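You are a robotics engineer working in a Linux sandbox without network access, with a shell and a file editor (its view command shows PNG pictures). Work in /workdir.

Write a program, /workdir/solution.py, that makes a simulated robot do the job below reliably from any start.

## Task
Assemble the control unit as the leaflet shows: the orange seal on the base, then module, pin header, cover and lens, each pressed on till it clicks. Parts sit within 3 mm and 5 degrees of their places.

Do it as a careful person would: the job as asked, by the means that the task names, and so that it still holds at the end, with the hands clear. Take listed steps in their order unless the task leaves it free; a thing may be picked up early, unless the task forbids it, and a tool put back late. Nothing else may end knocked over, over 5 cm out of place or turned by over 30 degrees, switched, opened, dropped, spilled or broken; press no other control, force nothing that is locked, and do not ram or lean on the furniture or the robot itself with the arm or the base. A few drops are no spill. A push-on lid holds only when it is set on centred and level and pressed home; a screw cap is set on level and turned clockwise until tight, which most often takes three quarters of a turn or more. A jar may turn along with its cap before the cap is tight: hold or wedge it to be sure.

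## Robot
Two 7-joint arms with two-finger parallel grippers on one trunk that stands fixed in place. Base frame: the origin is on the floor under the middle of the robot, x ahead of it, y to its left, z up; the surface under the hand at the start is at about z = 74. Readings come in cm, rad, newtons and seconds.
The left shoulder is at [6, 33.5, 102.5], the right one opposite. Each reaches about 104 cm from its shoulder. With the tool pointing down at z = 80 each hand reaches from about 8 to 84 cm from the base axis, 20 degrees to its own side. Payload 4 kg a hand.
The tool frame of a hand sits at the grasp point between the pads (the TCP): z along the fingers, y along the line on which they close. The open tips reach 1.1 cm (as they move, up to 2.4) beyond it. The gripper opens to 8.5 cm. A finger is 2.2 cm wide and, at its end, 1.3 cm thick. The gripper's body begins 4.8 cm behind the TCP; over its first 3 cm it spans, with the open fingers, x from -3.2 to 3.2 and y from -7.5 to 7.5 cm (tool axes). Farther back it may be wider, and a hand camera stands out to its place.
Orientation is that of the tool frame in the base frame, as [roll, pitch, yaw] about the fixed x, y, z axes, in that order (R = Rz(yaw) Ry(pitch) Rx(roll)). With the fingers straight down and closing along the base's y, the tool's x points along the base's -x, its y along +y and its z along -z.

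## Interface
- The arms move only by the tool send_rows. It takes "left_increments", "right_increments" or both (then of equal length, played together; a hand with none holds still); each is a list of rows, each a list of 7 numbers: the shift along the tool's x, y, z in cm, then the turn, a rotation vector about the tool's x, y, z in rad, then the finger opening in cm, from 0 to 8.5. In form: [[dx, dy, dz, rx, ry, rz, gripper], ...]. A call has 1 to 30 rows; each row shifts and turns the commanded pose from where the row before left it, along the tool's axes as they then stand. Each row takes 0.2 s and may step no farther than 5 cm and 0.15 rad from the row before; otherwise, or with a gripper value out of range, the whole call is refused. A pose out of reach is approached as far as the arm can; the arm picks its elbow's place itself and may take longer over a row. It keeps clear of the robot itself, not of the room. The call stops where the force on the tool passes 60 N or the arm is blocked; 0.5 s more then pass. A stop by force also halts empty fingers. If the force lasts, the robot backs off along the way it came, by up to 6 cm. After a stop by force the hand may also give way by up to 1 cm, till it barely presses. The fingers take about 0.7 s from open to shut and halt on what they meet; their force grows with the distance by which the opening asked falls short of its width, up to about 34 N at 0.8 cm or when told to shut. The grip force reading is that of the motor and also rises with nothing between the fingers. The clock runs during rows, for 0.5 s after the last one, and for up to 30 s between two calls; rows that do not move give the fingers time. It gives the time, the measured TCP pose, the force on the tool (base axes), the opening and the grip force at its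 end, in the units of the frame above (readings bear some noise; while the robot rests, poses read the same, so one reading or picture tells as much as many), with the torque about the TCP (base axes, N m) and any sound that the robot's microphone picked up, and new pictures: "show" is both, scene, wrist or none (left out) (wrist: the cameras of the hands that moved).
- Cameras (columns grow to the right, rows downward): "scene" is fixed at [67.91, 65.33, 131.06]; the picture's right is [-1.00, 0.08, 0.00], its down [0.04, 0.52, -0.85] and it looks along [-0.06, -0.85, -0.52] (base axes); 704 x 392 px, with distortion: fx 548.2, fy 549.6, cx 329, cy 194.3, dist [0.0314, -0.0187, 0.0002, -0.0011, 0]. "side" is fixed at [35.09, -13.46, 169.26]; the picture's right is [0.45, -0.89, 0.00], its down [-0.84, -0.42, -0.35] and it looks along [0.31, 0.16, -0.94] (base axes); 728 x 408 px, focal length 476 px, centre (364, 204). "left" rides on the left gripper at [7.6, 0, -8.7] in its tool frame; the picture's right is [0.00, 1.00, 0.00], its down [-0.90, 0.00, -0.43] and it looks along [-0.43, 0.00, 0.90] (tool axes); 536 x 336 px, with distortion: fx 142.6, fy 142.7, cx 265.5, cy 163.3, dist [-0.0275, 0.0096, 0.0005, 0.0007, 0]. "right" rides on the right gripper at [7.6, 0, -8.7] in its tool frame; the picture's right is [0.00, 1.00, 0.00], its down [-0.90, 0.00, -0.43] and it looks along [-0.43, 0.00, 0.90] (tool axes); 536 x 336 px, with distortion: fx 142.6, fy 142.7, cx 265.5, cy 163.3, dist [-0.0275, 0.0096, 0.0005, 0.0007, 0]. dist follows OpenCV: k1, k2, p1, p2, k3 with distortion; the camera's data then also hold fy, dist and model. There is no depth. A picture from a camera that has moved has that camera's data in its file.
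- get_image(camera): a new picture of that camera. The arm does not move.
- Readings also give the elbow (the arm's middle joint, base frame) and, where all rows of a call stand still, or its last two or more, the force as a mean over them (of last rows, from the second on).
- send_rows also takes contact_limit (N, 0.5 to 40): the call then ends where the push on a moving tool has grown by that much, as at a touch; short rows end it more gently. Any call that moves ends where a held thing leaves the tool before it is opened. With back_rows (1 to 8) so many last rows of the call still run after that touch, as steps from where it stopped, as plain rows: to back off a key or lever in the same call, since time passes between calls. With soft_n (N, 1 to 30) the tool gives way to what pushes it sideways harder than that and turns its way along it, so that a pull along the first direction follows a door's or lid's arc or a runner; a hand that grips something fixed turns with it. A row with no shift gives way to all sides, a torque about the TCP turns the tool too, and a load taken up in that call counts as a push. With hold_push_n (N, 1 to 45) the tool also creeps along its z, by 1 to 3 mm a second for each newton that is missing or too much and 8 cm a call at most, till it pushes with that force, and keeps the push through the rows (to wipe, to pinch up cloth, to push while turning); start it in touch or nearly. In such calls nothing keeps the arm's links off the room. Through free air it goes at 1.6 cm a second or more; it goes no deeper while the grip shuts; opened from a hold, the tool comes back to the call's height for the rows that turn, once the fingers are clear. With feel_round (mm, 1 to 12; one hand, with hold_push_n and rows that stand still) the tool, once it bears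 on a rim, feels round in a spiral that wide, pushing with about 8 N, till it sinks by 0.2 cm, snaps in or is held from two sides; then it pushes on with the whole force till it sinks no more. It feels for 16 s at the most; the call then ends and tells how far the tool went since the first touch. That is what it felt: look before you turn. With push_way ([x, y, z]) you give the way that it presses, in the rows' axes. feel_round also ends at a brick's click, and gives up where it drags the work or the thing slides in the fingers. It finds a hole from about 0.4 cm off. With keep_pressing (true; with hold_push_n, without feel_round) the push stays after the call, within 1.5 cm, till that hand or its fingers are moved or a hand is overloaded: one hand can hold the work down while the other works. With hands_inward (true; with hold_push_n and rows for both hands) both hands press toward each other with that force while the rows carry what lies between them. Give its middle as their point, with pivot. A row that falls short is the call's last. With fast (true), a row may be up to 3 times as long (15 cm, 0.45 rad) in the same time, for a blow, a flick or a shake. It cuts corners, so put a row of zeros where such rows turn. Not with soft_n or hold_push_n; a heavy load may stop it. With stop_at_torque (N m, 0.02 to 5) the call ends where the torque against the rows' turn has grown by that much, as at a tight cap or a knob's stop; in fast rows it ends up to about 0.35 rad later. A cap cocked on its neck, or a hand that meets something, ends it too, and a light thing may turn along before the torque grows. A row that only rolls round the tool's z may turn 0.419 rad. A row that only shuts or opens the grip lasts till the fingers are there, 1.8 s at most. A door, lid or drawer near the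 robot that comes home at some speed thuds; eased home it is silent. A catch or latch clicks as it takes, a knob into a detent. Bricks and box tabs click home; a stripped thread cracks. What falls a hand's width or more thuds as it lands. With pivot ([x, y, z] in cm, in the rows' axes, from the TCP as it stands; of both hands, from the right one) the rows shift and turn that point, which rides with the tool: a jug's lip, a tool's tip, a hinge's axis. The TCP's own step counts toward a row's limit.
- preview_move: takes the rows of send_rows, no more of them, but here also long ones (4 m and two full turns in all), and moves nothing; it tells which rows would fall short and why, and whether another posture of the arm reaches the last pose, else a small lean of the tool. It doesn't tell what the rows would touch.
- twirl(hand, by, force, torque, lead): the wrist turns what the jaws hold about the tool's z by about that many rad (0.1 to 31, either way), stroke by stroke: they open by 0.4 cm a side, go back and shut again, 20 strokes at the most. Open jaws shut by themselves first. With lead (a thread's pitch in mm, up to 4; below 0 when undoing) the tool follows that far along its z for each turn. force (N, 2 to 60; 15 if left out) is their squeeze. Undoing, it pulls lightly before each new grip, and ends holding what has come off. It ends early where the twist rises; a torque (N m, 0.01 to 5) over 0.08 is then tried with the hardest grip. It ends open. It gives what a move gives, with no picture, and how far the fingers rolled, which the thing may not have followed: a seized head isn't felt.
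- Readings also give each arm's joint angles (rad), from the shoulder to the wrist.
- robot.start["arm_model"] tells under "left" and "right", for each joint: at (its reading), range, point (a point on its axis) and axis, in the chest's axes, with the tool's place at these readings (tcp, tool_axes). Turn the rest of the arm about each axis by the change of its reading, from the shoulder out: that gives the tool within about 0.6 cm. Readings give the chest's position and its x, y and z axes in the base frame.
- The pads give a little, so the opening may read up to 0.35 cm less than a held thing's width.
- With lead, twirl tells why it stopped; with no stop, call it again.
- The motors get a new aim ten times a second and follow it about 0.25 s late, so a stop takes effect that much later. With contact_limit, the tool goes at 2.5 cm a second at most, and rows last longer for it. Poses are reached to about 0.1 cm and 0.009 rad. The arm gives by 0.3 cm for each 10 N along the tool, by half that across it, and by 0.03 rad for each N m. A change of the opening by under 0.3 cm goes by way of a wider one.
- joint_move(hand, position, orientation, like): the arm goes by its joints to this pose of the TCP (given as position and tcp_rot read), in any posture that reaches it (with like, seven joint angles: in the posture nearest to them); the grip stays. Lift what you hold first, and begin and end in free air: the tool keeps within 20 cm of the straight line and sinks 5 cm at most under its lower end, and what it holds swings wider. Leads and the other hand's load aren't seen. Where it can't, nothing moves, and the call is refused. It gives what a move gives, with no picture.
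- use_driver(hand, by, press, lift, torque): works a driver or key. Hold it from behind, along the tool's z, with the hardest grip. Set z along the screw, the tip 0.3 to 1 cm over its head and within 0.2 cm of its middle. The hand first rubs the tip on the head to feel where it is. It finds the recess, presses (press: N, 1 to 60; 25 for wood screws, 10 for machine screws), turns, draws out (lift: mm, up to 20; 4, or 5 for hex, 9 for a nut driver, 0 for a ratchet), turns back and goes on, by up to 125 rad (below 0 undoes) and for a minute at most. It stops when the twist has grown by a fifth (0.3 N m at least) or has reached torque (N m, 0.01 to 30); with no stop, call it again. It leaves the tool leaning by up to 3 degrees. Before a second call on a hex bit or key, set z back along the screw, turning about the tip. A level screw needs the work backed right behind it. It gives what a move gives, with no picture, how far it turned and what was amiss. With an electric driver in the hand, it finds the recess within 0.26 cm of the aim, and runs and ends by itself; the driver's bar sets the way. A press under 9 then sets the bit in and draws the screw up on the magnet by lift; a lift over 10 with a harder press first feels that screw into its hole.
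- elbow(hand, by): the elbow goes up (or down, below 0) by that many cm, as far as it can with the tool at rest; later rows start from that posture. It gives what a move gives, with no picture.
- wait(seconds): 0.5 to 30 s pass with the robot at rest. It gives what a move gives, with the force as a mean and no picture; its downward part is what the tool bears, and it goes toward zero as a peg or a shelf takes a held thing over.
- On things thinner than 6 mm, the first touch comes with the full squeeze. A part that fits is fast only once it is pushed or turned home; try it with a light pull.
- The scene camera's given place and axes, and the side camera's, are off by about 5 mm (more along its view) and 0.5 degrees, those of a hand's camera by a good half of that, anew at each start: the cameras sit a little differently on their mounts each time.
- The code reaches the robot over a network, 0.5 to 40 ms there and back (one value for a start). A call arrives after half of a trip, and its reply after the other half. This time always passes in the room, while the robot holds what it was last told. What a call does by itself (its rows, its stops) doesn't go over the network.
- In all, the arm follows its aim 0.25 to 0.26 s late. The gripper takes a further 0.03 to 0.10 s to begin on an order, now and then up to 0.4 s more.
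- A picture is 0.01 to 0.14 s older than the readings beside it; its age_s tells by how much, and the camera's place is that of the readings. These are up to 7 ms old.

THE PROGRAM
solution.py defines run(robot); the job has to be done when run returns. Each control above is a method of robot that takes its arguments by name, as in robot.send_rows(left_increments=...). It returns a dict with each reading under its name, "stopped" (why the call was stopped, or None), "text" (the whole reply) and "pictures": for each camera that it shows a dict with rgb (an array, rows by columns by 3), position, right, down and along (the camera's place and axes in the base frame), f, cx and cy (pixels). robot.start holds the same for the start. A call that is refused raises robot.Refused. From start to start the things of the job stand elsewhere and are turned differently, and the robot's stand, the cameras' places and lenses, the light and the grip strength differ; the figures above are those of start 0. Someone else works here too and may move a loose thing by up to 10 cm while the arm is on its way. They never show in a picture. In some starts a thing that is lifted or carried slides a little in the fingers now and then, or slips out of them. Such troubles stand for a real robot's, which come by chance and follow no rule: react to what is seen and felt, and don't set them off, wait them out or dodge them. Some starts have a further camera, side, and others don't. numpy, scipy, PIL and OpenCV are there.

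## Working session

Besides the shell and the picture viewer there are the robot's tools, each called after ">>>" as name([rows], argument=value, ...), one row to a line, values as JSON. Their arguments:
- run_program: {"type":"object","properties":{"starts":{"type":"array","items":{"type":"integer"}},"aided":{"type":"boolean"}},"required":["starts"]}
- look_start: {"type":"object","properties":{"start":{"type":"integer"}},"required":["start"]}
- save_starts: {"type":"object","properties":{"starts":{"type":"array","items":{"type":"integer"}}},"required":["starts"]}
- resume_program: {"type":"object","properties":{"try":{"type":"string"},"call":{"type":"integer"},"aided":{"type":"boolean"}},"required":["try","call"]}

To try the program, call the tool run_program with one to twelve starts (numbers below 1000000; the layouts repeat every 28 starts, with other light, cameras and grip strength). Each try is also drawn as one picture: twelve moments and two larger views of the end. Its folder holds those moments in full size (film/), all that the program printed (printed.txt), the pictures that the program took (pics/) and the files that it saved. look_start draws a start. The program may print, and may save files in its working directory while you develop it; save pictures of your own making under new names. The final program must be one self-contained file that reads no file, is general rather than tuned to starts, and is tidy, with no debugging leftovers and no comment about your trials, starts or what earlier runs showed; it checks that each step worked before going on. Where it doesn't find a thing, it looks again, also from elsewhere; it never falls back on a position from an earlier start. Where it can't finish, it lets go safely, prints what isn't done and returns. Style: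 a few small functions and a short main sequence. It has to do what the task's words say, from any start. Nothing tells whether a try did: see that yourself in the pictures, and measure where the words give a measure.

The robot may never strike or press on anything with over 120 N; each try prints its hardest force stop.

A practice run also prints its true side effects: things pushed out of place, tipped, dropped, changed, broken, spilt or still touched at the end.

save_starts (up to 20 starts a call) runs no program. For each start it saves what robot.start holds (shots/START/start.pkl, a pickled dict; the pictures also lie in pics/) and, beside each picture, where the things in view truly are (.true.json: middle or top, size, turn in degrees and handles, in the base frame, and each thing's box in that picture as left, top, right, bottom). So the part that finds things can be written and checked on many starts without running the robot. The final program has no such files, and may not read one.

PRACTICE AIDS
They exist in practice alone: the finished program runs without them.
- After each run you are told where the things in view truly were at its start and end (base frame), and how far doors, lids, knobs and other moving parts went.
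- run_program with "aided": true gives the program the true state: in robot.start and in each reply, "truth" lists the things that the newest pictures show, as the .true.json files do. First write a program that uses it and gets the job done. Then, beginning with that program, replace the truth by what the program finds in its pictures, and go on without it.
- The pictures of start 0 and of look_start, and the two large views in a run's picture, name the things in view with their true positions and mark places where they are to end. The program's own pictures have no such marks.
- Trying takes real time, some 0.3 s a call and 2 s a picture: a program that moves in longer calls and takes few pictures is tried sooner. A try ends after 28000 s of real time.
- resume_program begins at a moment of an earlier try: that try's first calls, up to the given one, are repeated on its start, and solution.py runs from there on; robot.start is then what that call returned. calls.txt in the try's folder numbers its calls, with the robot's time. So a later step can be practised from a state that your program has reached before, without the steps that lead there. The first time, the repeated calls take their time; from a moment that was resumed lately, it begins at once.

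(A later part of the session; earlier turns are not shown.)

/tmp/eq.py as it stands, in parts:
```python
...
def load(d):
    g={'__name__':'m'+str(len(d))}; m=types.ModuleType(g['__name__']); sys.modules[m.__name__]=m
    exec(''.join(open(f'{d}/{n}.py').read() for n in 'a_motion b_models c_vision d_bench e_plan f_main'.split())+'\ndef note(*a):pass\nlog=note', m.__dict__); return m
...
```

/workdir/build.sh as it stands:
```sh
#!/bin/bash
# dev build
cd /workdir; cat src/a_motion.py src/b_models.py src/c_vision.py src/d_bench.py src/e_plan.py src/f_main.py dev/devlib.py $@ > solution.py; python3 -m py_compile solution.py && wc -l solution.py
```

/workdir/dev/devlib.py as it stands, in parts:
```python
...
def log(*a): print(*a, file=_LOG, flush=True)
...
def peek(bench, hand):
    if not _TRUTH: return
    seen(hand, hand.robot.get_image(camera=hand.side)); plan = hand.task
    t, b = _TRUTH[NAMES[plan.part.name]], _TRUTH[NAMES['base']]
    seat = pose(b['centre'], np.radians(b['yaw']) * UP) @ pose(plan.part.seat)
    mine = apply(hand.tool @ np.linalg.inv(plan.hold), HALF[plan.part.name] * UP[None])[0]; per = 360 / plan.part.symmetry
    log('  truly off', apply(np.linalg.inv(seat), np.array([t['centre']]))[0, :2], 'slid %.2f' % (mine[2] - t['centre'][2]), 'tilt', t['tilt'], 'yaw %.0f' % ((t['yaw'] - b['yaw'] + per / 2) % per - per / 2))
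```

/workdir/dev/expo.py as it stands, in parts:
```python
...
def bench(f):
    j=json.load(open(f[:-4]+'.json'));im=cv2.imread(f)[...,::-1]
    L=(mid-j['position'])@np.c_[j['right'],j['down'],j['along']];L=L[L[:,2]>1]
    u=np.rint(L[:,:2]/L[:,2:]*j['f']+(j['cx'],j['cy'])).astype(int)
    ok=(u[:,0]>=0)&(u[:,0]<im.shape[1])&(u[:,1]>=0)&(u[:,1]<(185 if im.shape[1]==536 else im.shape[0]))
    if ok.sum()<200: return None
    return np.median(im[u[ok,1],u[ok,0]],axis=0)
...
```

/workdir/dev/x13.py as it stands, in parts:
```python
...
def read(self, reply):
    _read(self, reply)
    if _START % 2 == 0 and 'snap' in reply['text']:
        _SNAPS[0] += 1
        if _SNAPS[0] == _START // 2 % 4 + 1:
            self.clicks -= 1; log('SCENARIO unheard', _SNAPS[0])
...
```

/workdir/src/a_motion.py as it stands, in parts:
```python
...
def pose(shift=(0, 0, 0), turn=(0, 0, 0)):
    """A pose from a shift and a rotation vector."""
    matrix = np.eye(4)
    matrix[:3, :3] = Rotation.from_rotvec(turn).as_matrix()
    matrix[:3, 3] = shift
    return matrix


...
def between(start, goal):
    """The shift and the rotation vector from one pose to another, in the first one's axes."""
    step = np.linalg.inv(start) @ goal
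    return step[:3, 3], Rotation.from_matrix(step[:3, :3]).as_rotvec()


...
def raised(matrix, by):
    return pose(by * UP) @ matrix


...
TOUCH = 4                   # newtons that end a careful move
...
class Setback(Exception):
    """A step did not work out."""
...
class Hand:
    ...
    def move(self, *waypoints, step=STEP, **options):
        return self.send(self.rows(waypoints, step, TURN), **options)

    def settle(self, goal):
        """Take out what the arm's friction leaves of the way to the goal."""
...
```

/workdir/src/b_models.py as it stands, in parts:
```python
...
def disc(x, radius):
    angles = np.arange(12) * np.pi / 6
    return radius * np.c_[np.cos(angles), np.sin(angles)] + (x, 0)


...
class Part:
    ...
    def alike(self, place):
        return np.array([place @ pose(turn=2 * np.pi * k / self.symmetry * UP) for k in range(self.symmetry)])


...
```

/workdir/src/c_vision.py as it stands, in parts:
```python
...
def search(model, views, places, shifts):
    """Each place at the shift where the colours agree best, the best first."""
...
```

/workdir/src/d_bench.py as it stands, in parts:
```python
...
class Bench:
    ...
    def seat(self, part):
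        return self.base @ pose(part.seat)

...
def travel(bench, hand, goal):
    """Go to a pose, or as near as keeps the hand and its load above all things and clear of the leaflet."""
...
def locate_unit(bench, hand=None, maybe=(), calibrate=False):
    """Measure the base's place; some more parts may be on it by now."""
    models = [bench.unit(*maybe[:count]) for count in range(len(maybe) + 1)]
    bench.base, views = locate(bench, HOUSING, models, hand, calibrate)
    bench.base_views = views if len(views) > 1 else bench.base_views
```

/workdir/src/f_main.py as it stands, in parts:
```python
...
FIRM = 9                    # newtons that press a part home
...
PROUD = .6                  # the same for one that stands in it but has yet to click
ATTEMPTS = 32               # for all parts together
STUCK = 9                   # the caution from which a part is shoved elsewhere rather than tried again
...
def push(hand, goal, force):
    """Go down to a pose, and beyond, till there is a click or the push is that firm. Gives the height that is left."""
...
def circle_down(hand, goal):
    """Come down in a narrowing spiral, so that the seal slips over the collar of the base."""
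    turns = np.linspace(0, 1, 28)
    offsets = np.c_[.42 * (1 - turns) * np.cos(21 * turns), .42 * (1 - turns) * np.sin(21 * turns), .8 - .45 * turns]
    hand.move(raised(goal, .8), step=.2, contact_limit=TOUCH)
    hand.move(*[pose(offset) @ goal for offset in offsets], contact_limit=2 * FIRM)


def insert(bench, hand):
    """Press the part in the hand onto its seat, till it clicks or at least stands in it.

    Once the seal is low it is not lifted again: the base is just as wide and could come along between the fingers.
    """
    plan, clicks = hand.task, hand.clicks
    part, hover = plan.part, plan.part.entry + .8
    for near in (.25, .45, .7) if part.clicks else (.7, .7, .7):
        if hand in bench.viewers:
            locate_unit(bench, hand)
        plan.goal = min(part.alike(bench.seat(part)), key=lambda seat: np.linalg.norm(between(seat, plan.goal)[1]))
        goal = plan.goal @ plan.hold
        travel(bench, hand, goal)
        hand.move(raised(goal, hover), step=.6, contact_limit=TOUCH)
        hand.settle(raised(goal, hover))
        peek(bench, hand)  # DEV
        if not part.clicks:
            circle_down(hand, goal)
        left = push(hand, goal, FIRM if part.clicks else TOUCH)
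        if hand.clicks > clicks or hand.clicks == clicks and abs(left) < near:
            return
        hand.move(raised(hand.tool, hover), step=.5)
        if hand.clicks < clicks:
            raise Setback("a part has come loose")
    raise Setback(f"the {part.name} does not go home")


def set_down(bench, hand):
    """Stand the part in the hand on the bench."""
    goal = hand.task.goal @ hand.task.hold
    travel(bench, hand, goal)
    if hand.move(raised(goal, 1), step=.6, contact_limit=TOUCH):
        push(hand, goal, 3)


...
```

View /workdir/runs/057_start7039/film.png

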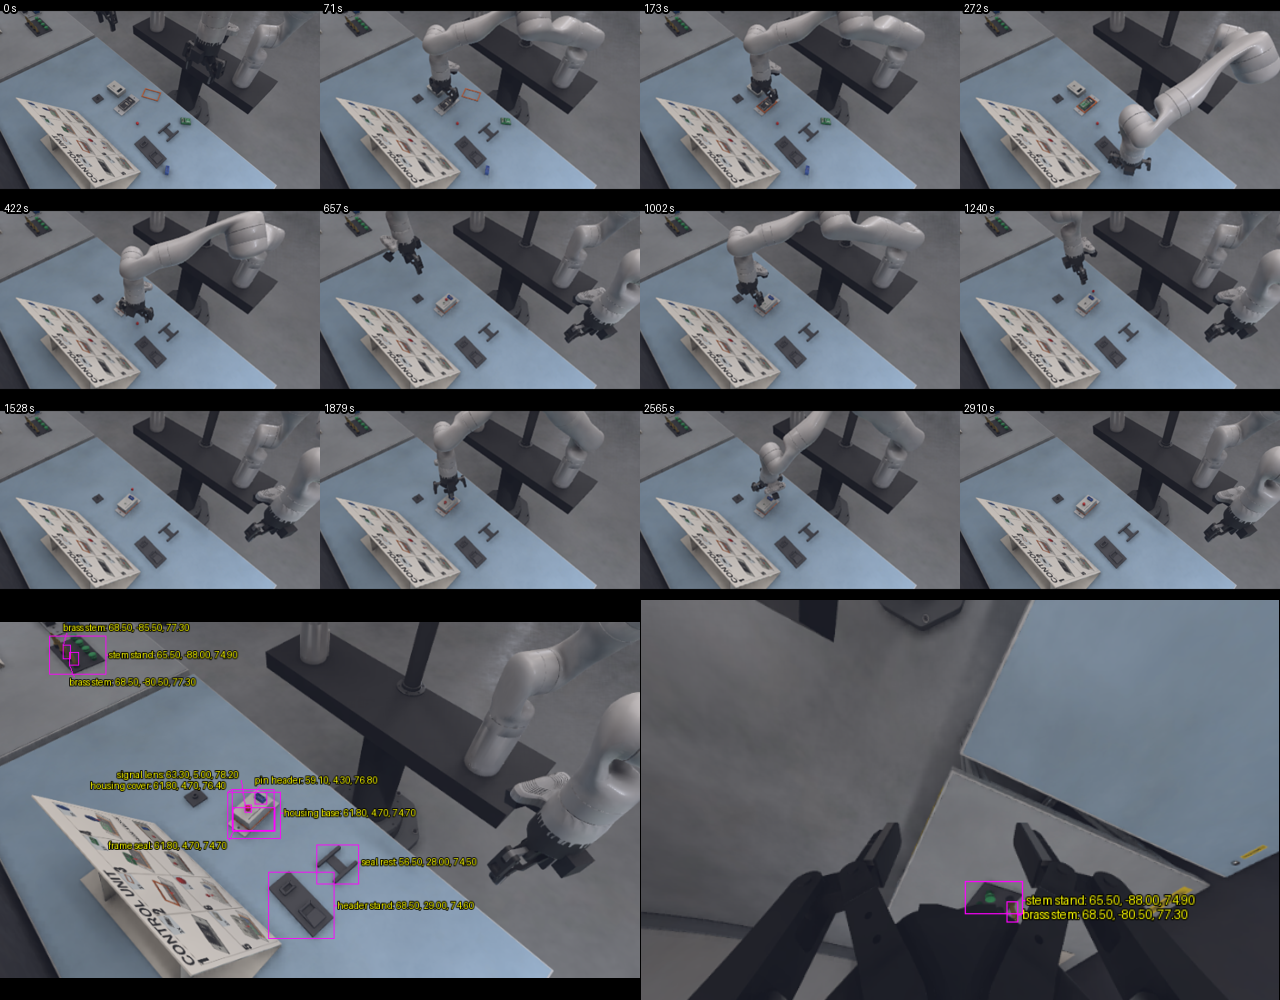

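View /workdir/runs/057_start7040/film.png

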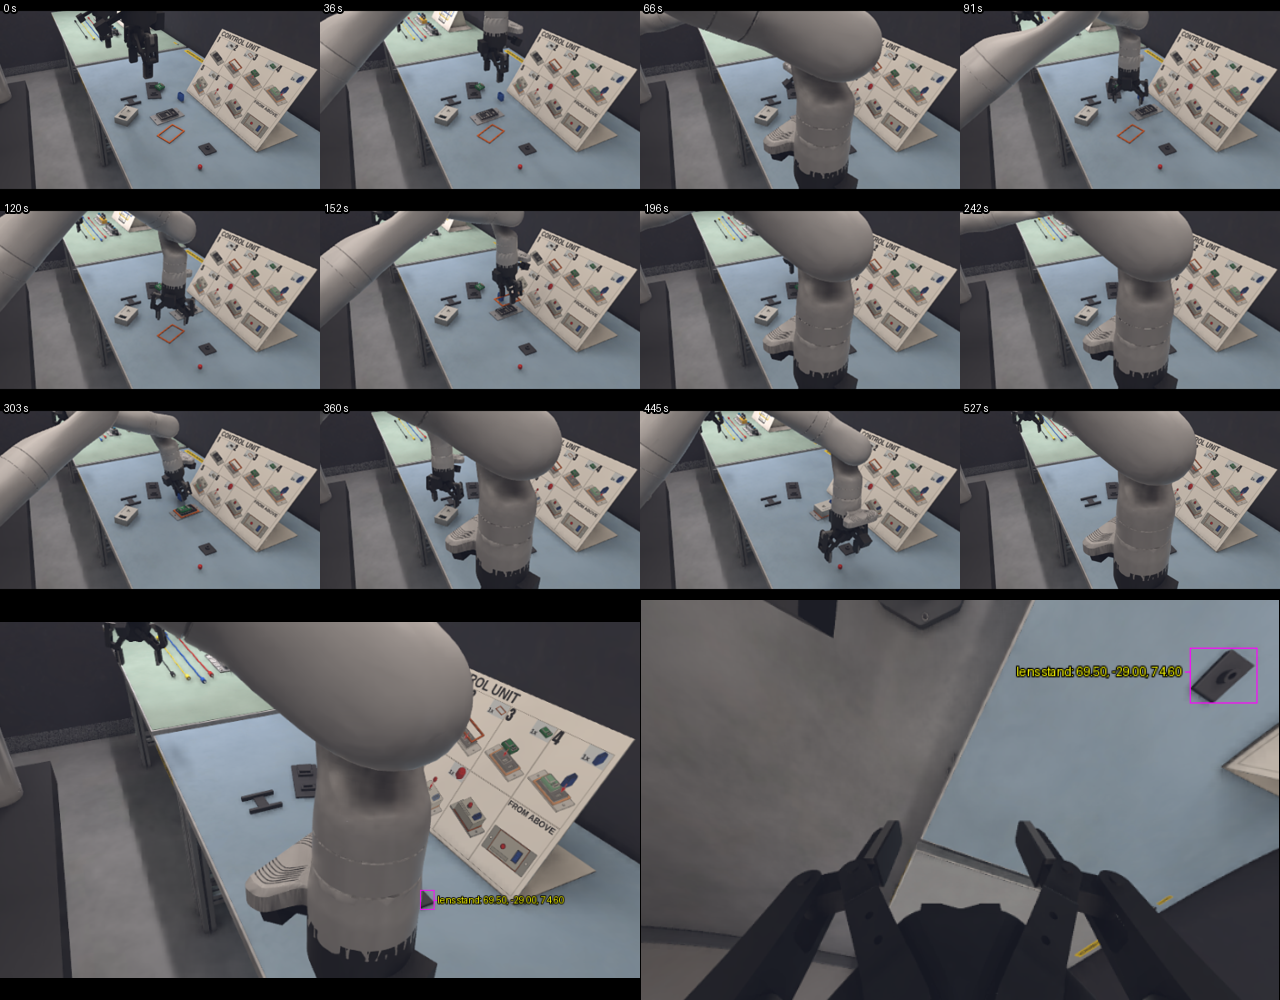

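```bash
cd /workdir; ls runs/057_start7039/pics | grep png | sed 's/.png//' | sort -n | tr '\n' ' '; echo; cat runs/057_start7039/pics/$(ls runs/057_start7039/pics | grep json | sort -n | tail -1)
```

```text
000_left 000_right 000_scene 000_side 002_left 004_right 010_left 014_left 017_left 022_right 026_right 029_right 034_right 046_left 050_left 053_left 059_right 062_right 066_right 071_left 075_left 078_left 083_left 102_left 121_left 124_left 128_left 131_left 135_left 138_left 143_left 160_left 182_left 185_left 189_left 194_left 220_left 243_right 246_right 249_right 255_left 258_left 261_left 265_left 280_left 312_left 315_left 319_left 323_left 336_left 350_left 367_left 388_left 391_left 394_left 397_left 400_left 404_left 407_left 410_left 413_left 417_right 421_right 424_right 429_left 451_left 454_left 457_left 460_left 464_left 467_left 470_left 473_left 476_left 480_right 484_right 487_right 492_left 517_left 520_left 523_left 526_left 529_left 533_left 537_left 540_left 543_left 547_right 550_right 554_right 558_right 561_right 564_right 568_right 621_left 624_left 627_left 631_right 634_right 637_right 643_left 646_left 649_left 652_left 670_left 687_left 695_left 698_left 701_left 704_left 707_left 710_left 713_left 716_left 720_left 723_left 726_left 729_left 733_right 736_right 739_right 743_right 746_right 749_right 754_right 777_left 780_left 783_left 786_left 790_left 793_left 796_left 799_left 802_left 806_right 809_right 812_right 816_right 819_right 822_right 826_right 852_left 855_left 858_left 863_right 866_right 869_right 873_left 876_left 879_left 883_right 886_right 889_right 895_left 898_left 901_left 904_left 929_left 932_left 935_left 940_right 943_right 946_right 950_left 953_left 956_left 960_right 963_right 966_right 970_right 1004_left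 1007_left 1010_left 1014_right 1017_right 1020_right 1026_left 1029_left 1032_left 1035_left 1056_left 1059_left 1062_left 1066_right 1069_right 1073_right 1078_left 1081_left 1084_left 1087_left 1104_left 1121_left 1133_left 1154_left 1157_left 1160_left 1191_left 1194_left 1197_left 1201_left 1220_left 1223_left 1226_left 1263_left 1266_left 1269_left 1273_left 1285_left 1288_left 1291_left 1326_left 1329_left 1332_left 1336_left 1339_left 1342_left 1346_right 1349_right 1352_right 1357_left 1373_left 1386_left 1403_left 1420_left 1423_left 1426_left 1429_left 1432_left 1435_left 1439_left 1442_left 1445_left 1450_right 1453_right 1456_right 1461_left 1484_left 1487_left 1490_left 1493_left 1496_left 1499_left 1502_left 1505_left 1508_left 1512_right 1515_right 1518_right 1523_right 1526_right 1529_right 1533_right 1552_left 1555_left 1558_left 1561_left 1564_left 1567_left 1570_left 1573_left 1576_left 1580_right 1583_right 1586_right 1592_left 1616_left 1619_left 1622_left 1626_right 1629_right 1632_right 1636_left 1639_left 1642_left 1646_right 1649_right 1652_right 1657_left 1660_left 1663_left 1667_left 1702_left 1705_left 1708_left 1712_right 1715_right 1718_right 1722_left 1725_left 1728_left 1732_right 1735_right 1738_right 1742_right 1775_left 1778_left 1781_left 1785_right 1788_right 1791_right 1796_left 1799_left 1802_left 1805_left 1829_left 1845_left 1862_left 1865_left 1868_left 
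{"position": [54.34, 2.79, 89.96], "right": [-0.258, 0.9661, 0.0035], "down": [0.8725, 0.2315, 0.4303], "along": [0.415, 0.1141, -0.9027], "f": 142.6, "cx": 265.5, "cy": 163.3, "fy": 142.7, "dist": [-0.0275, 0.0096, 0.0005, 0.0007, 0], "model": "radial", "age_s": 0.042}
```

```bash
cd /workdir && python3 - <<'E'
import cv2,numpy as np,json
d='runs/057_start7039/pics/'
fs='323_left 336_left 350_left 367_left 404_left 429_left 492_left 568_right 652_left 670_left 687_left 754_right 826_right 904_left 970_right 1035_left 1087_left 1104_left 1121_left 1133_left 1201_left 1273_left 1357_left 1373_left 1386_left 1403_left 1461_left 1533_right 1592_left 1667_left 1742_right 1805_left 1829_left 1845_left 1868_left'.split()
ims=[]
for f in fs:
    im=cv2.imread(d+f+'.png'); j=json.load(open(d+f+'.json'))
    c=im[90:240,190:340]; c=cv2.resize(c,None,fx=1.75,fy=1.75,interpolation=cv2.INTER_CUBIC); cv2.putText(c,f,(5,15),0,.5,(0,255,255),1); ims.append(c)
    R=np.c_[j['right'],j['down'],j['along']]; C=np.c_[[0,1,0],[-.903,0,-.43],[-.43,0,.903]]; T=R@C.T; p=np.array(j['position'])-T@np.array([7.6,0,-8.7])
    print(f,(p+T[:,2]*4.9).round(1),'lean %.0f'%np.degrees(np.arccos(-T[2,2])))
cv2.imwrite('pics/m7039.png',np.vstack([np.hstack(ims[i:i+7]) for i in range(0,35,7)]))
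E
```

```text
323_left [64.1 15.7 75.5] lean nan
336_left [68.1  4.6 78.6] lean nan
350_left [68.4  4.7 78.7] lean nan
367_left [68.4  4.7 78.6] lean nan
404_left [63.   4.2 80.1] lean nan
429_left [60.4  3.6 77.7] lean 25
492_left [61.1  4.1 78. ] lean 25
568_right [60.9  3.6 78. ] lean 25
652_left [58.5 -2.5 76.3] lean 20
670_left [57.1 -1.3 78.8] lean nan
687_left [57.  -1.5 78.8] lean nan
754_right [66.4  0.1 76.8] lean 30
826_right [66.4  0.3 75.8] lean 2
904_left [53.9 -0.7 76.9] lean 17
970_right [60.4 -4.2 76. ] lean 3
1035_left [52.7 -2.1 76.2] lean 20
1087_left [56.3 -5.7 78.1] lean 44
1104_left [54.   3.9 78.7] lean nan
1121_left [54.   4.  78.8] lean nan
1133_left [54.1  3.9 78.8] lean nan
1201_left [62.7  4.8 83.7] lean 82
1273_left [62.7  5.  83.4] lean 81
1357_left [62.1  5.  77.9] lean 12
1373_left [55.   1.2 78.8] lean nan
1386_left [54.9  1.1 78.9] lean nan
1403_left [55.   1.1 78.8] lean nan
1461_left [60.2  4.8 78. ] lean 25
1533_right [60.7  4.5 80.7] lean 70
1592_left [61.8  4.7 78. ] lean 25
1667_left [56.3 -2.9 76.4] lean 25
1742_right [63.8 -2.8 76.1] lean 3
1805_left [55.8 -3.2 76.2] lean 18
1829_left [55.8  1.1 78.9] lean nan
1845_left [55.8  1.  78.8] lean nan
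1868_left [61.7  4.8 76.4] lean nan<stdin>:9: RuntimeWarning: invalid value encountered in arccos
```

View /workdir/pics/m7039.png

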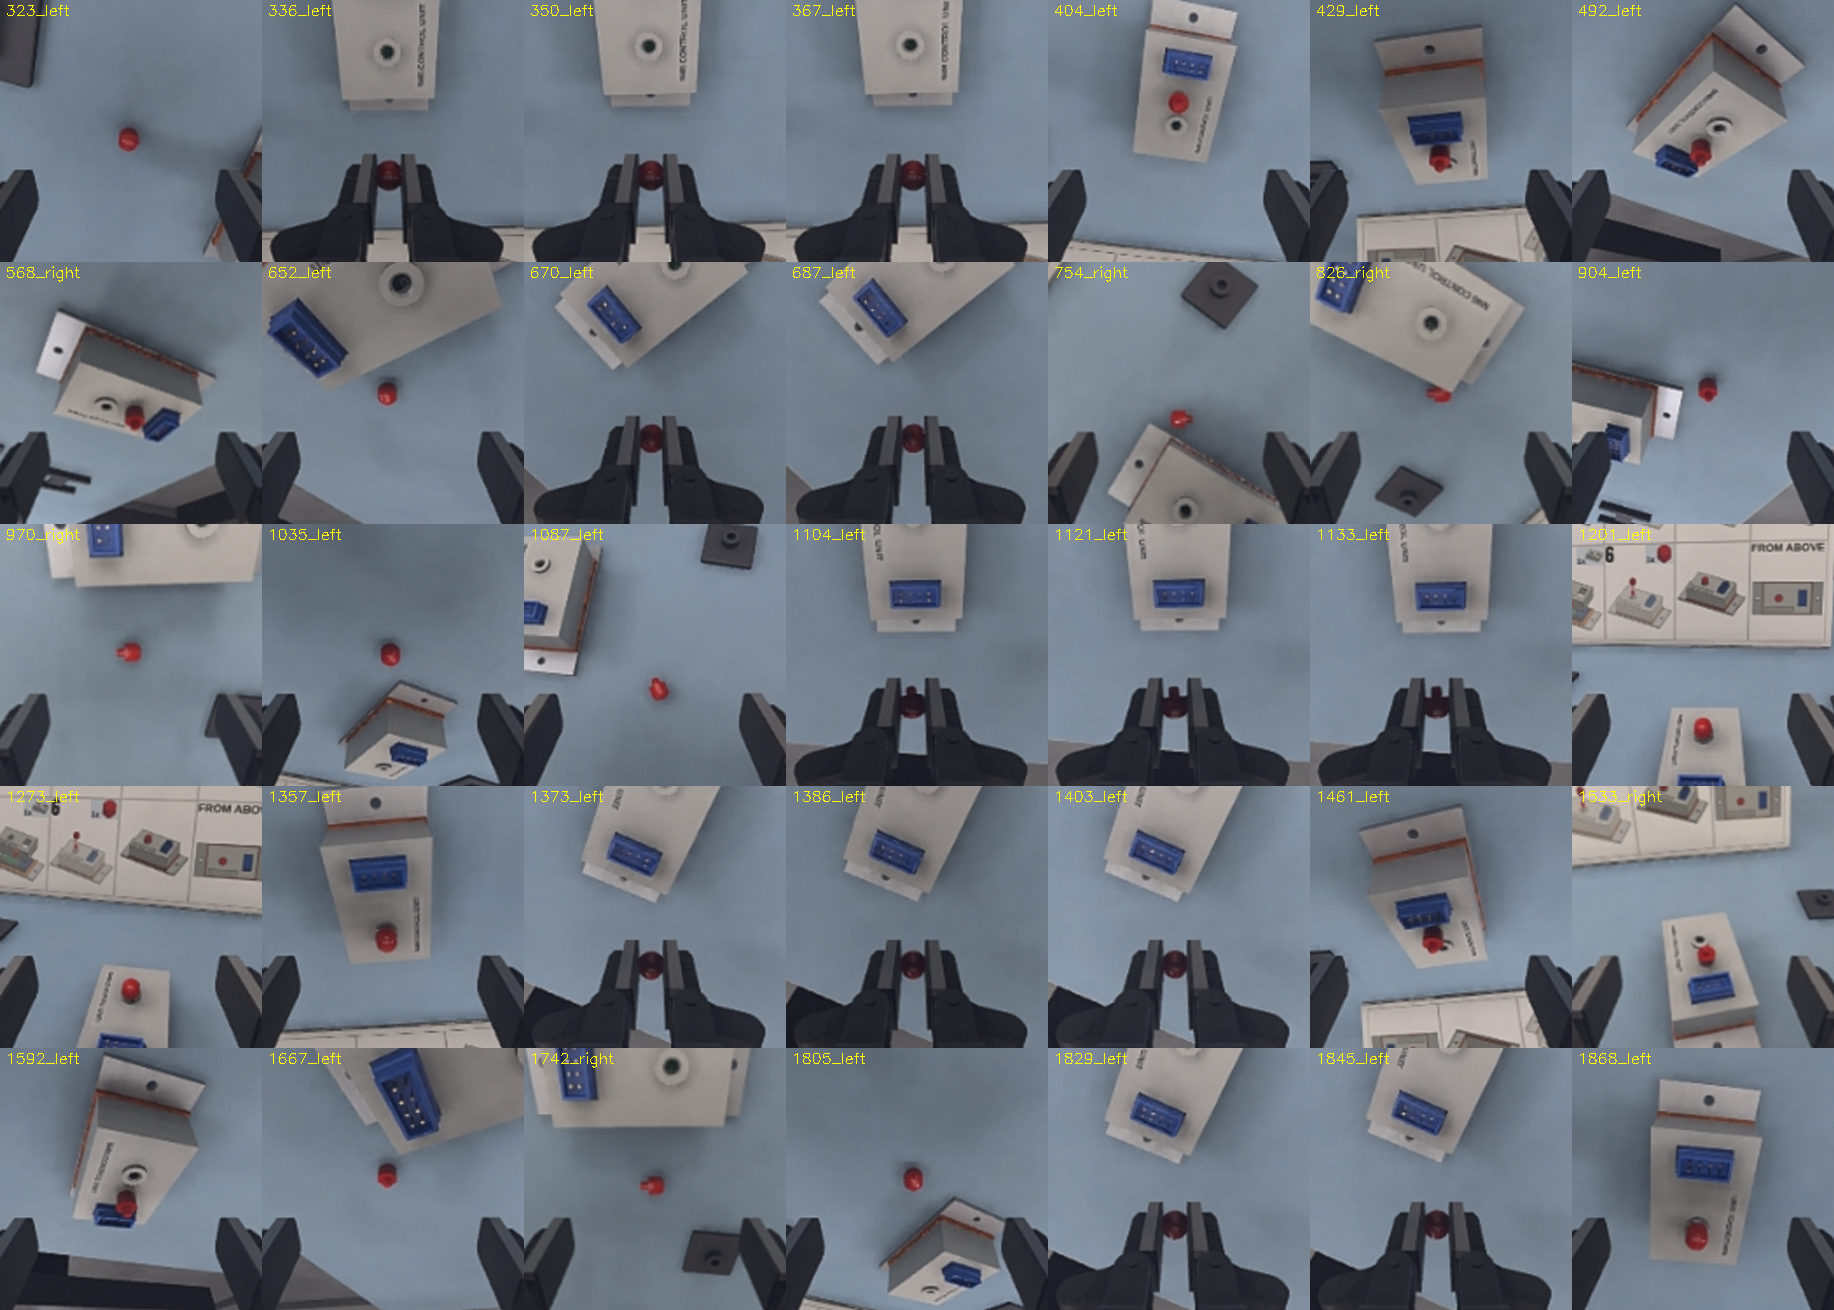

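```bash
cd /workdir && cat > dev/lensstat.py <<'E'
import glob,re,sys,numpy as np
np.set_printoptions(precision=2,suppress=True,linewidth=170)
rows=[]
for f in sorted(glob.glob('runs/*/log.txt')):
    run=f.split('/')[1]
    if int(run[:3])<20: continue
    part=None; off=None; snap=False
    for l in open(f):
        s=re.sub(r'\s+',' ',l.strip()).replace('[ ','[').replace(' ]',']')
        if s.startswith('PLAN'): part=s.split()[1]; n=0; off=None; lean=re.search(r'lean (\S+)',s).group(1)
        elif s.startswith('truly off'):
            off=np.array(re.search(r'\[(.*?)\]',s).group(1).split(),float); slid=float(re.search(r'slid (\S+)',s).group(1)); tilt=float(re.search(r'tilt (\S+)',s).group(1)); snap=False
        elif 'snap' in s: snap=True
        elif s.startswith('pushed') and off is not None:
            n+=1; v=[float(x) for x in re.search(r'\[(.*?)\]',s).group(1).split()]
            rows.append((part,run,n,lean,off,slid,tilt,-v[2],snap,s.split(']')[1].split()[0])); off=None
for p in ('module','header','cover','lens'):
    r=[x for x in rows if x[0]==p]; e=np.array([np.linalg.norm(x[4]) for x in r]); ok=np.array([x[8] for x in r]); first=np.array([x[2]==1 for x in r])
    print(p,len(r),'first ok %d/%d'%(ok[first].sum(),first.sum()),'err pct',np.percentile(e[first],[50,90,99]),[ '%.2f-%.2f: %d/%d'%(a,b,ok[(e>=a)&(e<b)].sum(),((e>=a)&(e<b)).sum()) for a,b in ((0,.1),(.1,.15),(.15,.2),(.2,.25),(.25,.3),(.3,9))])
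for x in rows:
    if x[0]=='lens' and (not x[8] or x[2]>1): print(x[1:])
E
python3 dev/lensstat.py; grep -l feel_round old/*/*.py old/*.py dev/*.py
```

```text
module 145 first ok 125/139 err pct [0.13 0.23 6.04] ['0.00-0.10: 41/47', '0.10-0.15: 36/39', '0.15-0.20: 26/28', '0.20-0.25: 16/19', '0.25-0.30: 4/5', '0.30-9.00: 2/6']
header 152 first ok 130/140 err pct [0.11 0.21 0.45] ['0.00-0.10: 55/56', '0.10-0.15: 38/43', '0.15-0.20: 25/25', '0.20-0.25: 9/12', '0.25-0.30: 3/4', '0.30-9.00: 1/12']
cover 144 first ok 134/138 err pct [0.14 0.22 0.28] ['0.00-0.10: 33/34', '0.10-0.15: 72/75', '0.15-0.20: 2/2', '0.20-0.25: 22/26', '0.25-0.30: 4/5', '0.30-9.00: 1/2']
lens 193 first ok 92/146 err pct [0.13 0.2  0.27] ['0.00-0.10: 37/68', '0.10-0.15: 25/55', '0.15-0.20: 21/42', '0.20-0.25: 10/20', '0.25-0.30: 2/6', '0.30-9.00: 1/2']
('020_start3', 1, '6/6', array([0.03, 0.13]), -0.06, 1.0, 0.05, False, '0.0')
('021_start11', 1, '6/6', array([0.03, 0.03]), -0.04, 161.0, 0.46, False, '1.9')
('021_start11', 2, '6/6', array([-0.07,  0.04]), -0.06, 163.0, 0.43, False, '1.2')
('021_start11', 1, '0/0', array([ 0.22, -0.09]), -0.37, 141.0, 0.04, False, '7.3')
('021_start14', 1, '6/6', array([-0.08,  0.02]), -0.21, 179.0, 0.4, False, '1.9')
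('021_start14', 2, '6/6', array([ 0.05, -0.02]), -0.16, 180.0, 0.38, False, '0.1')
('021_start15', 1, '6/6', array([-0.03, -0.  ]), -0.0, 163.0, 0.5, False, '1.1')
('021_start15', 2, '6/6', array([0.12, 0.14]), 0.05, 166.0, 0.52, False, '2.5')
('021_start15', 3, '6/6', array([-0.03,  0.14]), -0.03, 169.0, 0.48, False, '1.4')
('021_start15', 1, '0/0', array([ 0.05, -0.07]), -0.39, 164.0, 0.19, False, '1.8')
('021_start20', 1, '18/70', array([ 0.02, -0.09]), -0.06, 3.0, 0.12, False, '0.8')
('021_start20', 2, '18/70', array([-0.18, -0.13]), -0.12, 3.0, 0.07, False, '1.2')
('023_start10', 1, '20/70', array([ 0.1 , -0.02]), -0.02, 1.0, 0.12, False, '0.6')
('023_start10', 2, '20/70', array([-0.02,  0.05]), 0.01, 1.0, 0.12, False, '1.0')
('023_start11', 1, '14/70', array([0.14, 0.12]), 0.13, 6.0, 0.04, False, '0.5')
('023_start11', 2, '14/70', array([0.04, 0.13]), 0.09, 6.0, 0.07, False, '7.7')
('023_start12', 1, '18/70', array([-0.07,  0.04]), 0.03, 3.0, 0.14, False, '1.2')
('023_start12', 2, '18/70', array([-0.07,  0.04]), -0.05, 2.0, 0.08, False, '1.9')
('023_start15', 1, '17/70', array([-0.1 , -0.21]), 0.03, 4.0, 0.13, False, '7.6')
('023_start15', 2, '17/70', array([-0.24, -0.07]), 0.01, 4.0, 0.14, False, '1.5')
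('023_start27', 1, '13/70', array([0.03, 0.02]), -0.03, 8.0, 0.07, False, '-0.1')
('023_start27', 2, '13/70', array([-0.07,  0.02]), -0.02, 8.0, 0.08, False, '7.4')
('023_start4', 1, '17/70', array([ 0.01, -0.15]), 0.06, 4.0, 0.12, False, '8.7')
('023_start4', 2, '17/70', array([ 0.01, -0.13]), 0.02, 3.0, 0.11, False, '7.6')
('024_start10', 1, '15/70', array([ 0.1 , -0.05]), 0.12, 6.0, 0.07, False, '0.4')
('024_start10', 2, '15/70', array([-0.07, -0.19]), 0.05, 6.0, 0.11, False, '0.4')
('024_start11', 1, '10/80', array([0.13, 0.1 ]), -0.0, 0.0, 0.27, False, '1.0')
('024_start11', 2, '10/80', array([ 0.02, -0.09]), 0.09, 0.0, 0.11, False, '7.6')
('024_start11', 3, '10/80', array([-0.08, -0.09]), 0.05, 0.0, 0.32, False, '0.7')
('024_start11', 1, '7/80', array([0.13, 0.1 ]), 0.19, 3.0, 0.15, False, '-0.2')
('024_start11', 2, '7/80', array([0.13, 0.1 ]), 0.12, 3.0, 0.24, False, '1.3')
('024_start11', 3, '7/80', array([0.13, 0.1 ]), 0.16, 3.0, 0.16, False, '2.3')
('024_start11', 1, '15/70', array([0.13, 0.1 ]), 0.12, 5.0, 0.08, False, '8.0')
('024_start11', 2, '15/70', array([0.13, 0.1 ]), 0.15, 5.0, 0.08, False, '1.6')
('024_start14', 1, '9/80', array([ 0.24, -0.12]), 0.01, 2.0, 0.11, False, '1.9')
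('024_start14', 2, '9/80', array([ 0.19, -0.03]), 0.01, 1.0, 0.19, False, '0.2')
('024_start14', 3, '9/80', array([ 0.24, -0.12]), -0.05, 2.0, 0.19, False, '0.9')
('024_start14', 1, '0/0', array([-0.12, -0.09]), -0.04, 163.0, 0.42, False, '1.4')
('024_start14', 2, '0/0', array([-0.08, -0.17]), -0.09, 169.0, 0.43, False, '0.7')
('024_start14', 1, '10/80', array([ 0.01, -0.13]), 0.01, 0.0, 0.16, False, '2.6')
('024_start14', 2, '10/80', array([ 0.06, -0.22]), 0.01, 0.0, 0.17, False, '1.8')
('024_start14', 3, '10/80', array([ 0.01, -0.13]), -0.03, 0.0, 0.08, False, '1.9')
('024_start14', 1, '15/70', array([-0.12, -0.09]), 0.01, 6.0, 0.14, False, '1.4')
('024_start14', 2, '15/70', array([-0.03, -0.04]), -0.06, 6.0, 0.18, False, '7.1')
('024_start15', 1, '8/80', array([-0.1 , -0.07]), 0.0, 3.0, 0.27, False, '0.7')
('024_start15', 2, '8/80', array([-0.03, -0.14]), 0.03, 3.0, 0.15, False, '0.2')
('024_start15', 3, '8/80', array([-0.03,  0.  ]), 0.03, 3.0, 0.21, False, '0.8')
('024_start15', 1, '10/80', array([-0.03,  0.  ]), 0.02, 0.0, 0.23, False, '1.5')
('024_start15', 2, '10/80', array([-0.1 , -0.07]), 0.05, 0.0, 0.24, False, '1.8')
('024_start15', 3, '10/80', array([-0.17, -0.14]), 0.04, 1.0, 0.2, False, '2.5')
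('024_start15', 1, '10/80', array([ 0.05, -0.07]), 0.01, 1.0, 0.25, False, '-0.1')
('024_start15', 2, '10/80', array([ 0.12, -0.14]), 0.02, 0.0, 0.24, False, '1.0')
('024_start15', 3, '10/80', array([ 0.26, -0.28]), 0.08, 1.0, 0.14, False, '1.2')
('024_start15', 1, '0/0', array([-0.1 , -0.07]), -0.0, 180.0, 0.52, False, '0.8')
('024_start15', 2, '0/0', array([-0.03, -0.14]), -0.0, 180.0, 0.54, False, '2.1')
('024_start15', 3, '0/0', array([ 0.05, -0.21]), -0.01, 179.0, 0.54, False, '1.2')
('024_start15', 1, '10/80', array([ 0.05, -0.12]), 0.09, 1.0, 0.12, False, '0.9')
('024_start15', 2, '10/80', array([-0.02, -0.05]), 0.39, 3.0, 0.21, False, '0.9')
('024_start15', 3, '10/80', array([ 0.12, -0.05]), 0.39, 2.0, 0.26, False, '0.7')
('024_start4', 1, '16/70', array([ 0.1 , -0.11]), 0.06, 4.0, 0.14, False, '0.6')
('024_start4', 2, '16/70', array([ 0.01, -0.15]), 0.07, 4.0, 0.14, False, '0.8')
('026_start1017', 1, '0/0', array([-0.13, -0.05]), -0.16, 1.0, 0.03, False, '7.9')
('027_start1026', 1, '20/70', array([-0.07,  0.13]), -0.07, 1.0, 0.06, False, '2.6')
('027_start1029', 1, '6/6', array([ 0.04, -0.27]), -0.18, 3.0, 0.13, False, '4.6')
('027_start1031', 1, '6/6', array([ 0.02, -0.06]), -0.29, 3.0, 0.07, False, '0.4')
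('029_start2005', 1, '15/70', array([ 0.05, -0.07]), 0.06, 5.0, 0.13, False, '-0.1')
('029_start2005', 2, '15/70', array([-0.03, -0.  ]), -0.04, 5.0, 0.13, False, '0.7')
('029_start2008', 1, '19/70', array([-0.04,  0.18]), 0.01, 1.0, 0.12, False, '1.5')
('029_start2008', 2, '19/70', array([-0.02,  0.08]), 0.06, 1.0, 0.13, False, '0.8')
('032_start2002', 1, '20/70', array([ 0.14, -0.09]), 0.01, 3.0, 0.11, False, '1.4')
('032_start2002', 2, '20/70', array([0.17, 0.05]), 0.07, 3.0, 0.06, True, '0.7')
('032_start2007', 1, '17/70', array([-0.07,  0.13]), 0.03, 5.0, 0.14, False, '2.3')
('034_start29019', 1, '0/0', array([-0.18, -0.02]), 0.07, 1.0, 0.37, False, '1.0')
('034_start29019', 2, '0/0', array([-0.19, -0.12]), 0.08, 1.0, 0.08, True, '2.2')
('034_start31001', 1, '37/6', array([-0.07,  0.04]), 0.07, 77.0, 0.36, False, '1.5')
('034_start31001', 2, '37/6', array([-0.07,  0.04]), 0.03, 78.0, 0.37, False, '0.5')
('034_start31001', 1, '81/6', array([0.13, 0.1 ]), 0.1, 6.0, 0.21, False, '7.1')
('034_start53003', 1, '15/70', array([0.03, 0.2 ]), -0.05, 5.0, 0.07, False, '7.6')
('034_start53003', 2, '15/70', array([0.03, 0.05]), -0.04, 5.0, 0.06, False, '8.2')
('034_start875015', 1, '0/0', array([-0.14, -0.19]), 0.06, 5.0, 0.59, False, '1.8')
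('034_start875015', 2, '0/0', array([-0.14, -0.19]), -0.06, 4.0, 0.09, True, '0.2')
('043_start4001', 1, '12/12', array([0.03, 0.03]), -0.23, 3.0, 0.05, False, '0.6')
('043_start4002', 1, '12/12', array([ 0.03, -0.1 ]), -0.1, 1.0, 0.14, False, '1.3')
('043_start4004', 1, '0/0', array([ 0.04, -0.2 ]), -0.14, 1.0, 0.18, False, '0.4')
('044_start4013', 1, '0/0', array([0.14, 0.02]), -0.12, 0.0, 0.01, False, '0.6')
('050_start6', 1, '6/6', array([-0.07, -0.01]), -0.3, 1.0, 0.08, False, '1.5')
('051_start2007', 1, '12/12', array([-0.17, -0.07]), -0.12, 0.0, 0.36, False, '2.3')
('051_start2007', 2, '12/12', array([-0.17, -0.04]), -0.07, 0.0, 0.08, True, '0.5')
('051_start36', 1, '12/12', array([-0.1 ,  0.01]), -0.11, 179.0, 0.53, False, '1.5')
('051_start36', 2, '12/12', array([ 0.  , -0.01]), -0.05, 179.0, 0.49, False, '0.0')
('051_start36', 3, '12/12', array([-0.02, -0.11]), -0.07, 180.0, 0.5, False, '0.2')
('051_start4009', 1, '16/70', array([-0.07, -0.08]), -0.04, 5.0, 0.11, False, '1.2')
('051_start4009', 2, '16/70', array([ 0.03, -0.08]), -0.1, 5.0, 0.15, False, '0.3')
('051_start92', 1, '12/12', array([-0.12, -0.09]), -0.2, 2.0, 0.05, False, '1.3')
('052_start0', 1, '12/12', array([-0.13,  0.03]), -0.3, 2.0, 0.02, False, '1.0')
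('052_start2', 1, '20/70', array([0.11, 0.04]), 0.13, 2.0, 0.08, False, '7.9')
('052_start2', 2, '20/70', array([-0.03,  0.03]), 0.09, 2.0, 0.1, False, '1.4')
('052_start6', 1, '17/70', array([-0.07, -0.1 ]), 0.09, 4.0, 0.19, False, '1.7')
('052_start6', 2, '17/70', array([-0.07, -0.1 ]), 0.11, 4.0, 0.16, False, '0.3')
('052_start9', 1, '0/0', array([-0.08,  0.06]), -0.18, 4.0, 0.15, False, '1.6')
('053_start16', 1, '6/6', array([-0.07,  0.03]), -0.16, 2.0, 0.05, False, '7.1')
```

```bash
cd /workdir && python3 - <<'E'
p='src/f_main.py'; s=open(p).read()
old=s[s.index("def insert(bench, hand):"):s.index("def set_down(bench, hand):")]
new='''def sink(hand, part, goal, near):
    """Push a part down to a pose. True if it clicks or gets that near; if not, it is lifted clear again."""
    clicks, hover = hand.clicks, part.entry + .8
    hand.move(raised(goal, hover), step=.6, contact_limit=TOUCH)
    hand.settle(raised(goal, hover))
    peek(None, hand)  # DEV
    if not part.clicks:
        circle_down(hand, goal)
    left = push(hand, goal, FIRM if part.clicks else TOUCH)
    if hand.clicks > clicks or hand.clicks == clicks and abs(left) < near:
        return True
    hand.move(raised(hand.tool, hover), step=.5)
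    if hand.clicks < clicks:
        raise Setback("a part has come loose")
    return False


def insert(bench, hand):
    """Press the part in the hand onto its seat, till it clicks or at least stands in it.

    Once the seal is low it is not lifted again: the base is just as wide and could come along between the fingers.
    """
    plan, part = hand.task, hand.task.part
    for near, aims in ((.25, 1), (.25, len(AIMS)), (.45, 1), (.7, 1)) if part.clicks else [(.7, 1)] * 3:
        if hand in bench.viewers:
            locate_unit(bench, hand)
        plan.goal = min(part.alike(bench.seat(part)), key=lambda seat: np.linalg.norm(between(seat, plan.goal)[1]))
        goal = plan.goal @ plan.hold
        travel(bench, hand, goal)
        if any(sink(hand, part, pose((*aim, 0)) @ goal, near) for aim in AIMS[:aims]):
            return
    raise Setback(f"the {part.name} does not go home")


'''
s=s.replace(old,new)
s=s.replace("ATTEMPTS = 32 ","AIMS = [(0, 0), *disc(0, .27)[::2]]     # offsets from the seat at which a part that bears on a rim is tried\nATTEMPTS = 32 ")
open(p,'w').write(s)
E
cat > dev/x14.py <<'E'

# scenario: a staged aiming error for every clicking part (starts below 100)
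import os
_START = int(os.getcwd().split('start')[-1]); ATTEMPTS = 8
_insert, _RNG = insert, np.random.default_rng(_START)
def insert(bench, hand):
    if _START < 100 and hand.task.part.clicks:
        a = _RNG.uniform(0, 6.3); hand.task.hold = pose((.33 * np.cos(a), .33 * np.sin(a), 0)) @ hand.task.hold; log('SCENARIO bias', hand.task.part.name)
    return _insert(bench, hand)
E
./build.sh dev/x14.py
```

```text
1432 solution.py
```

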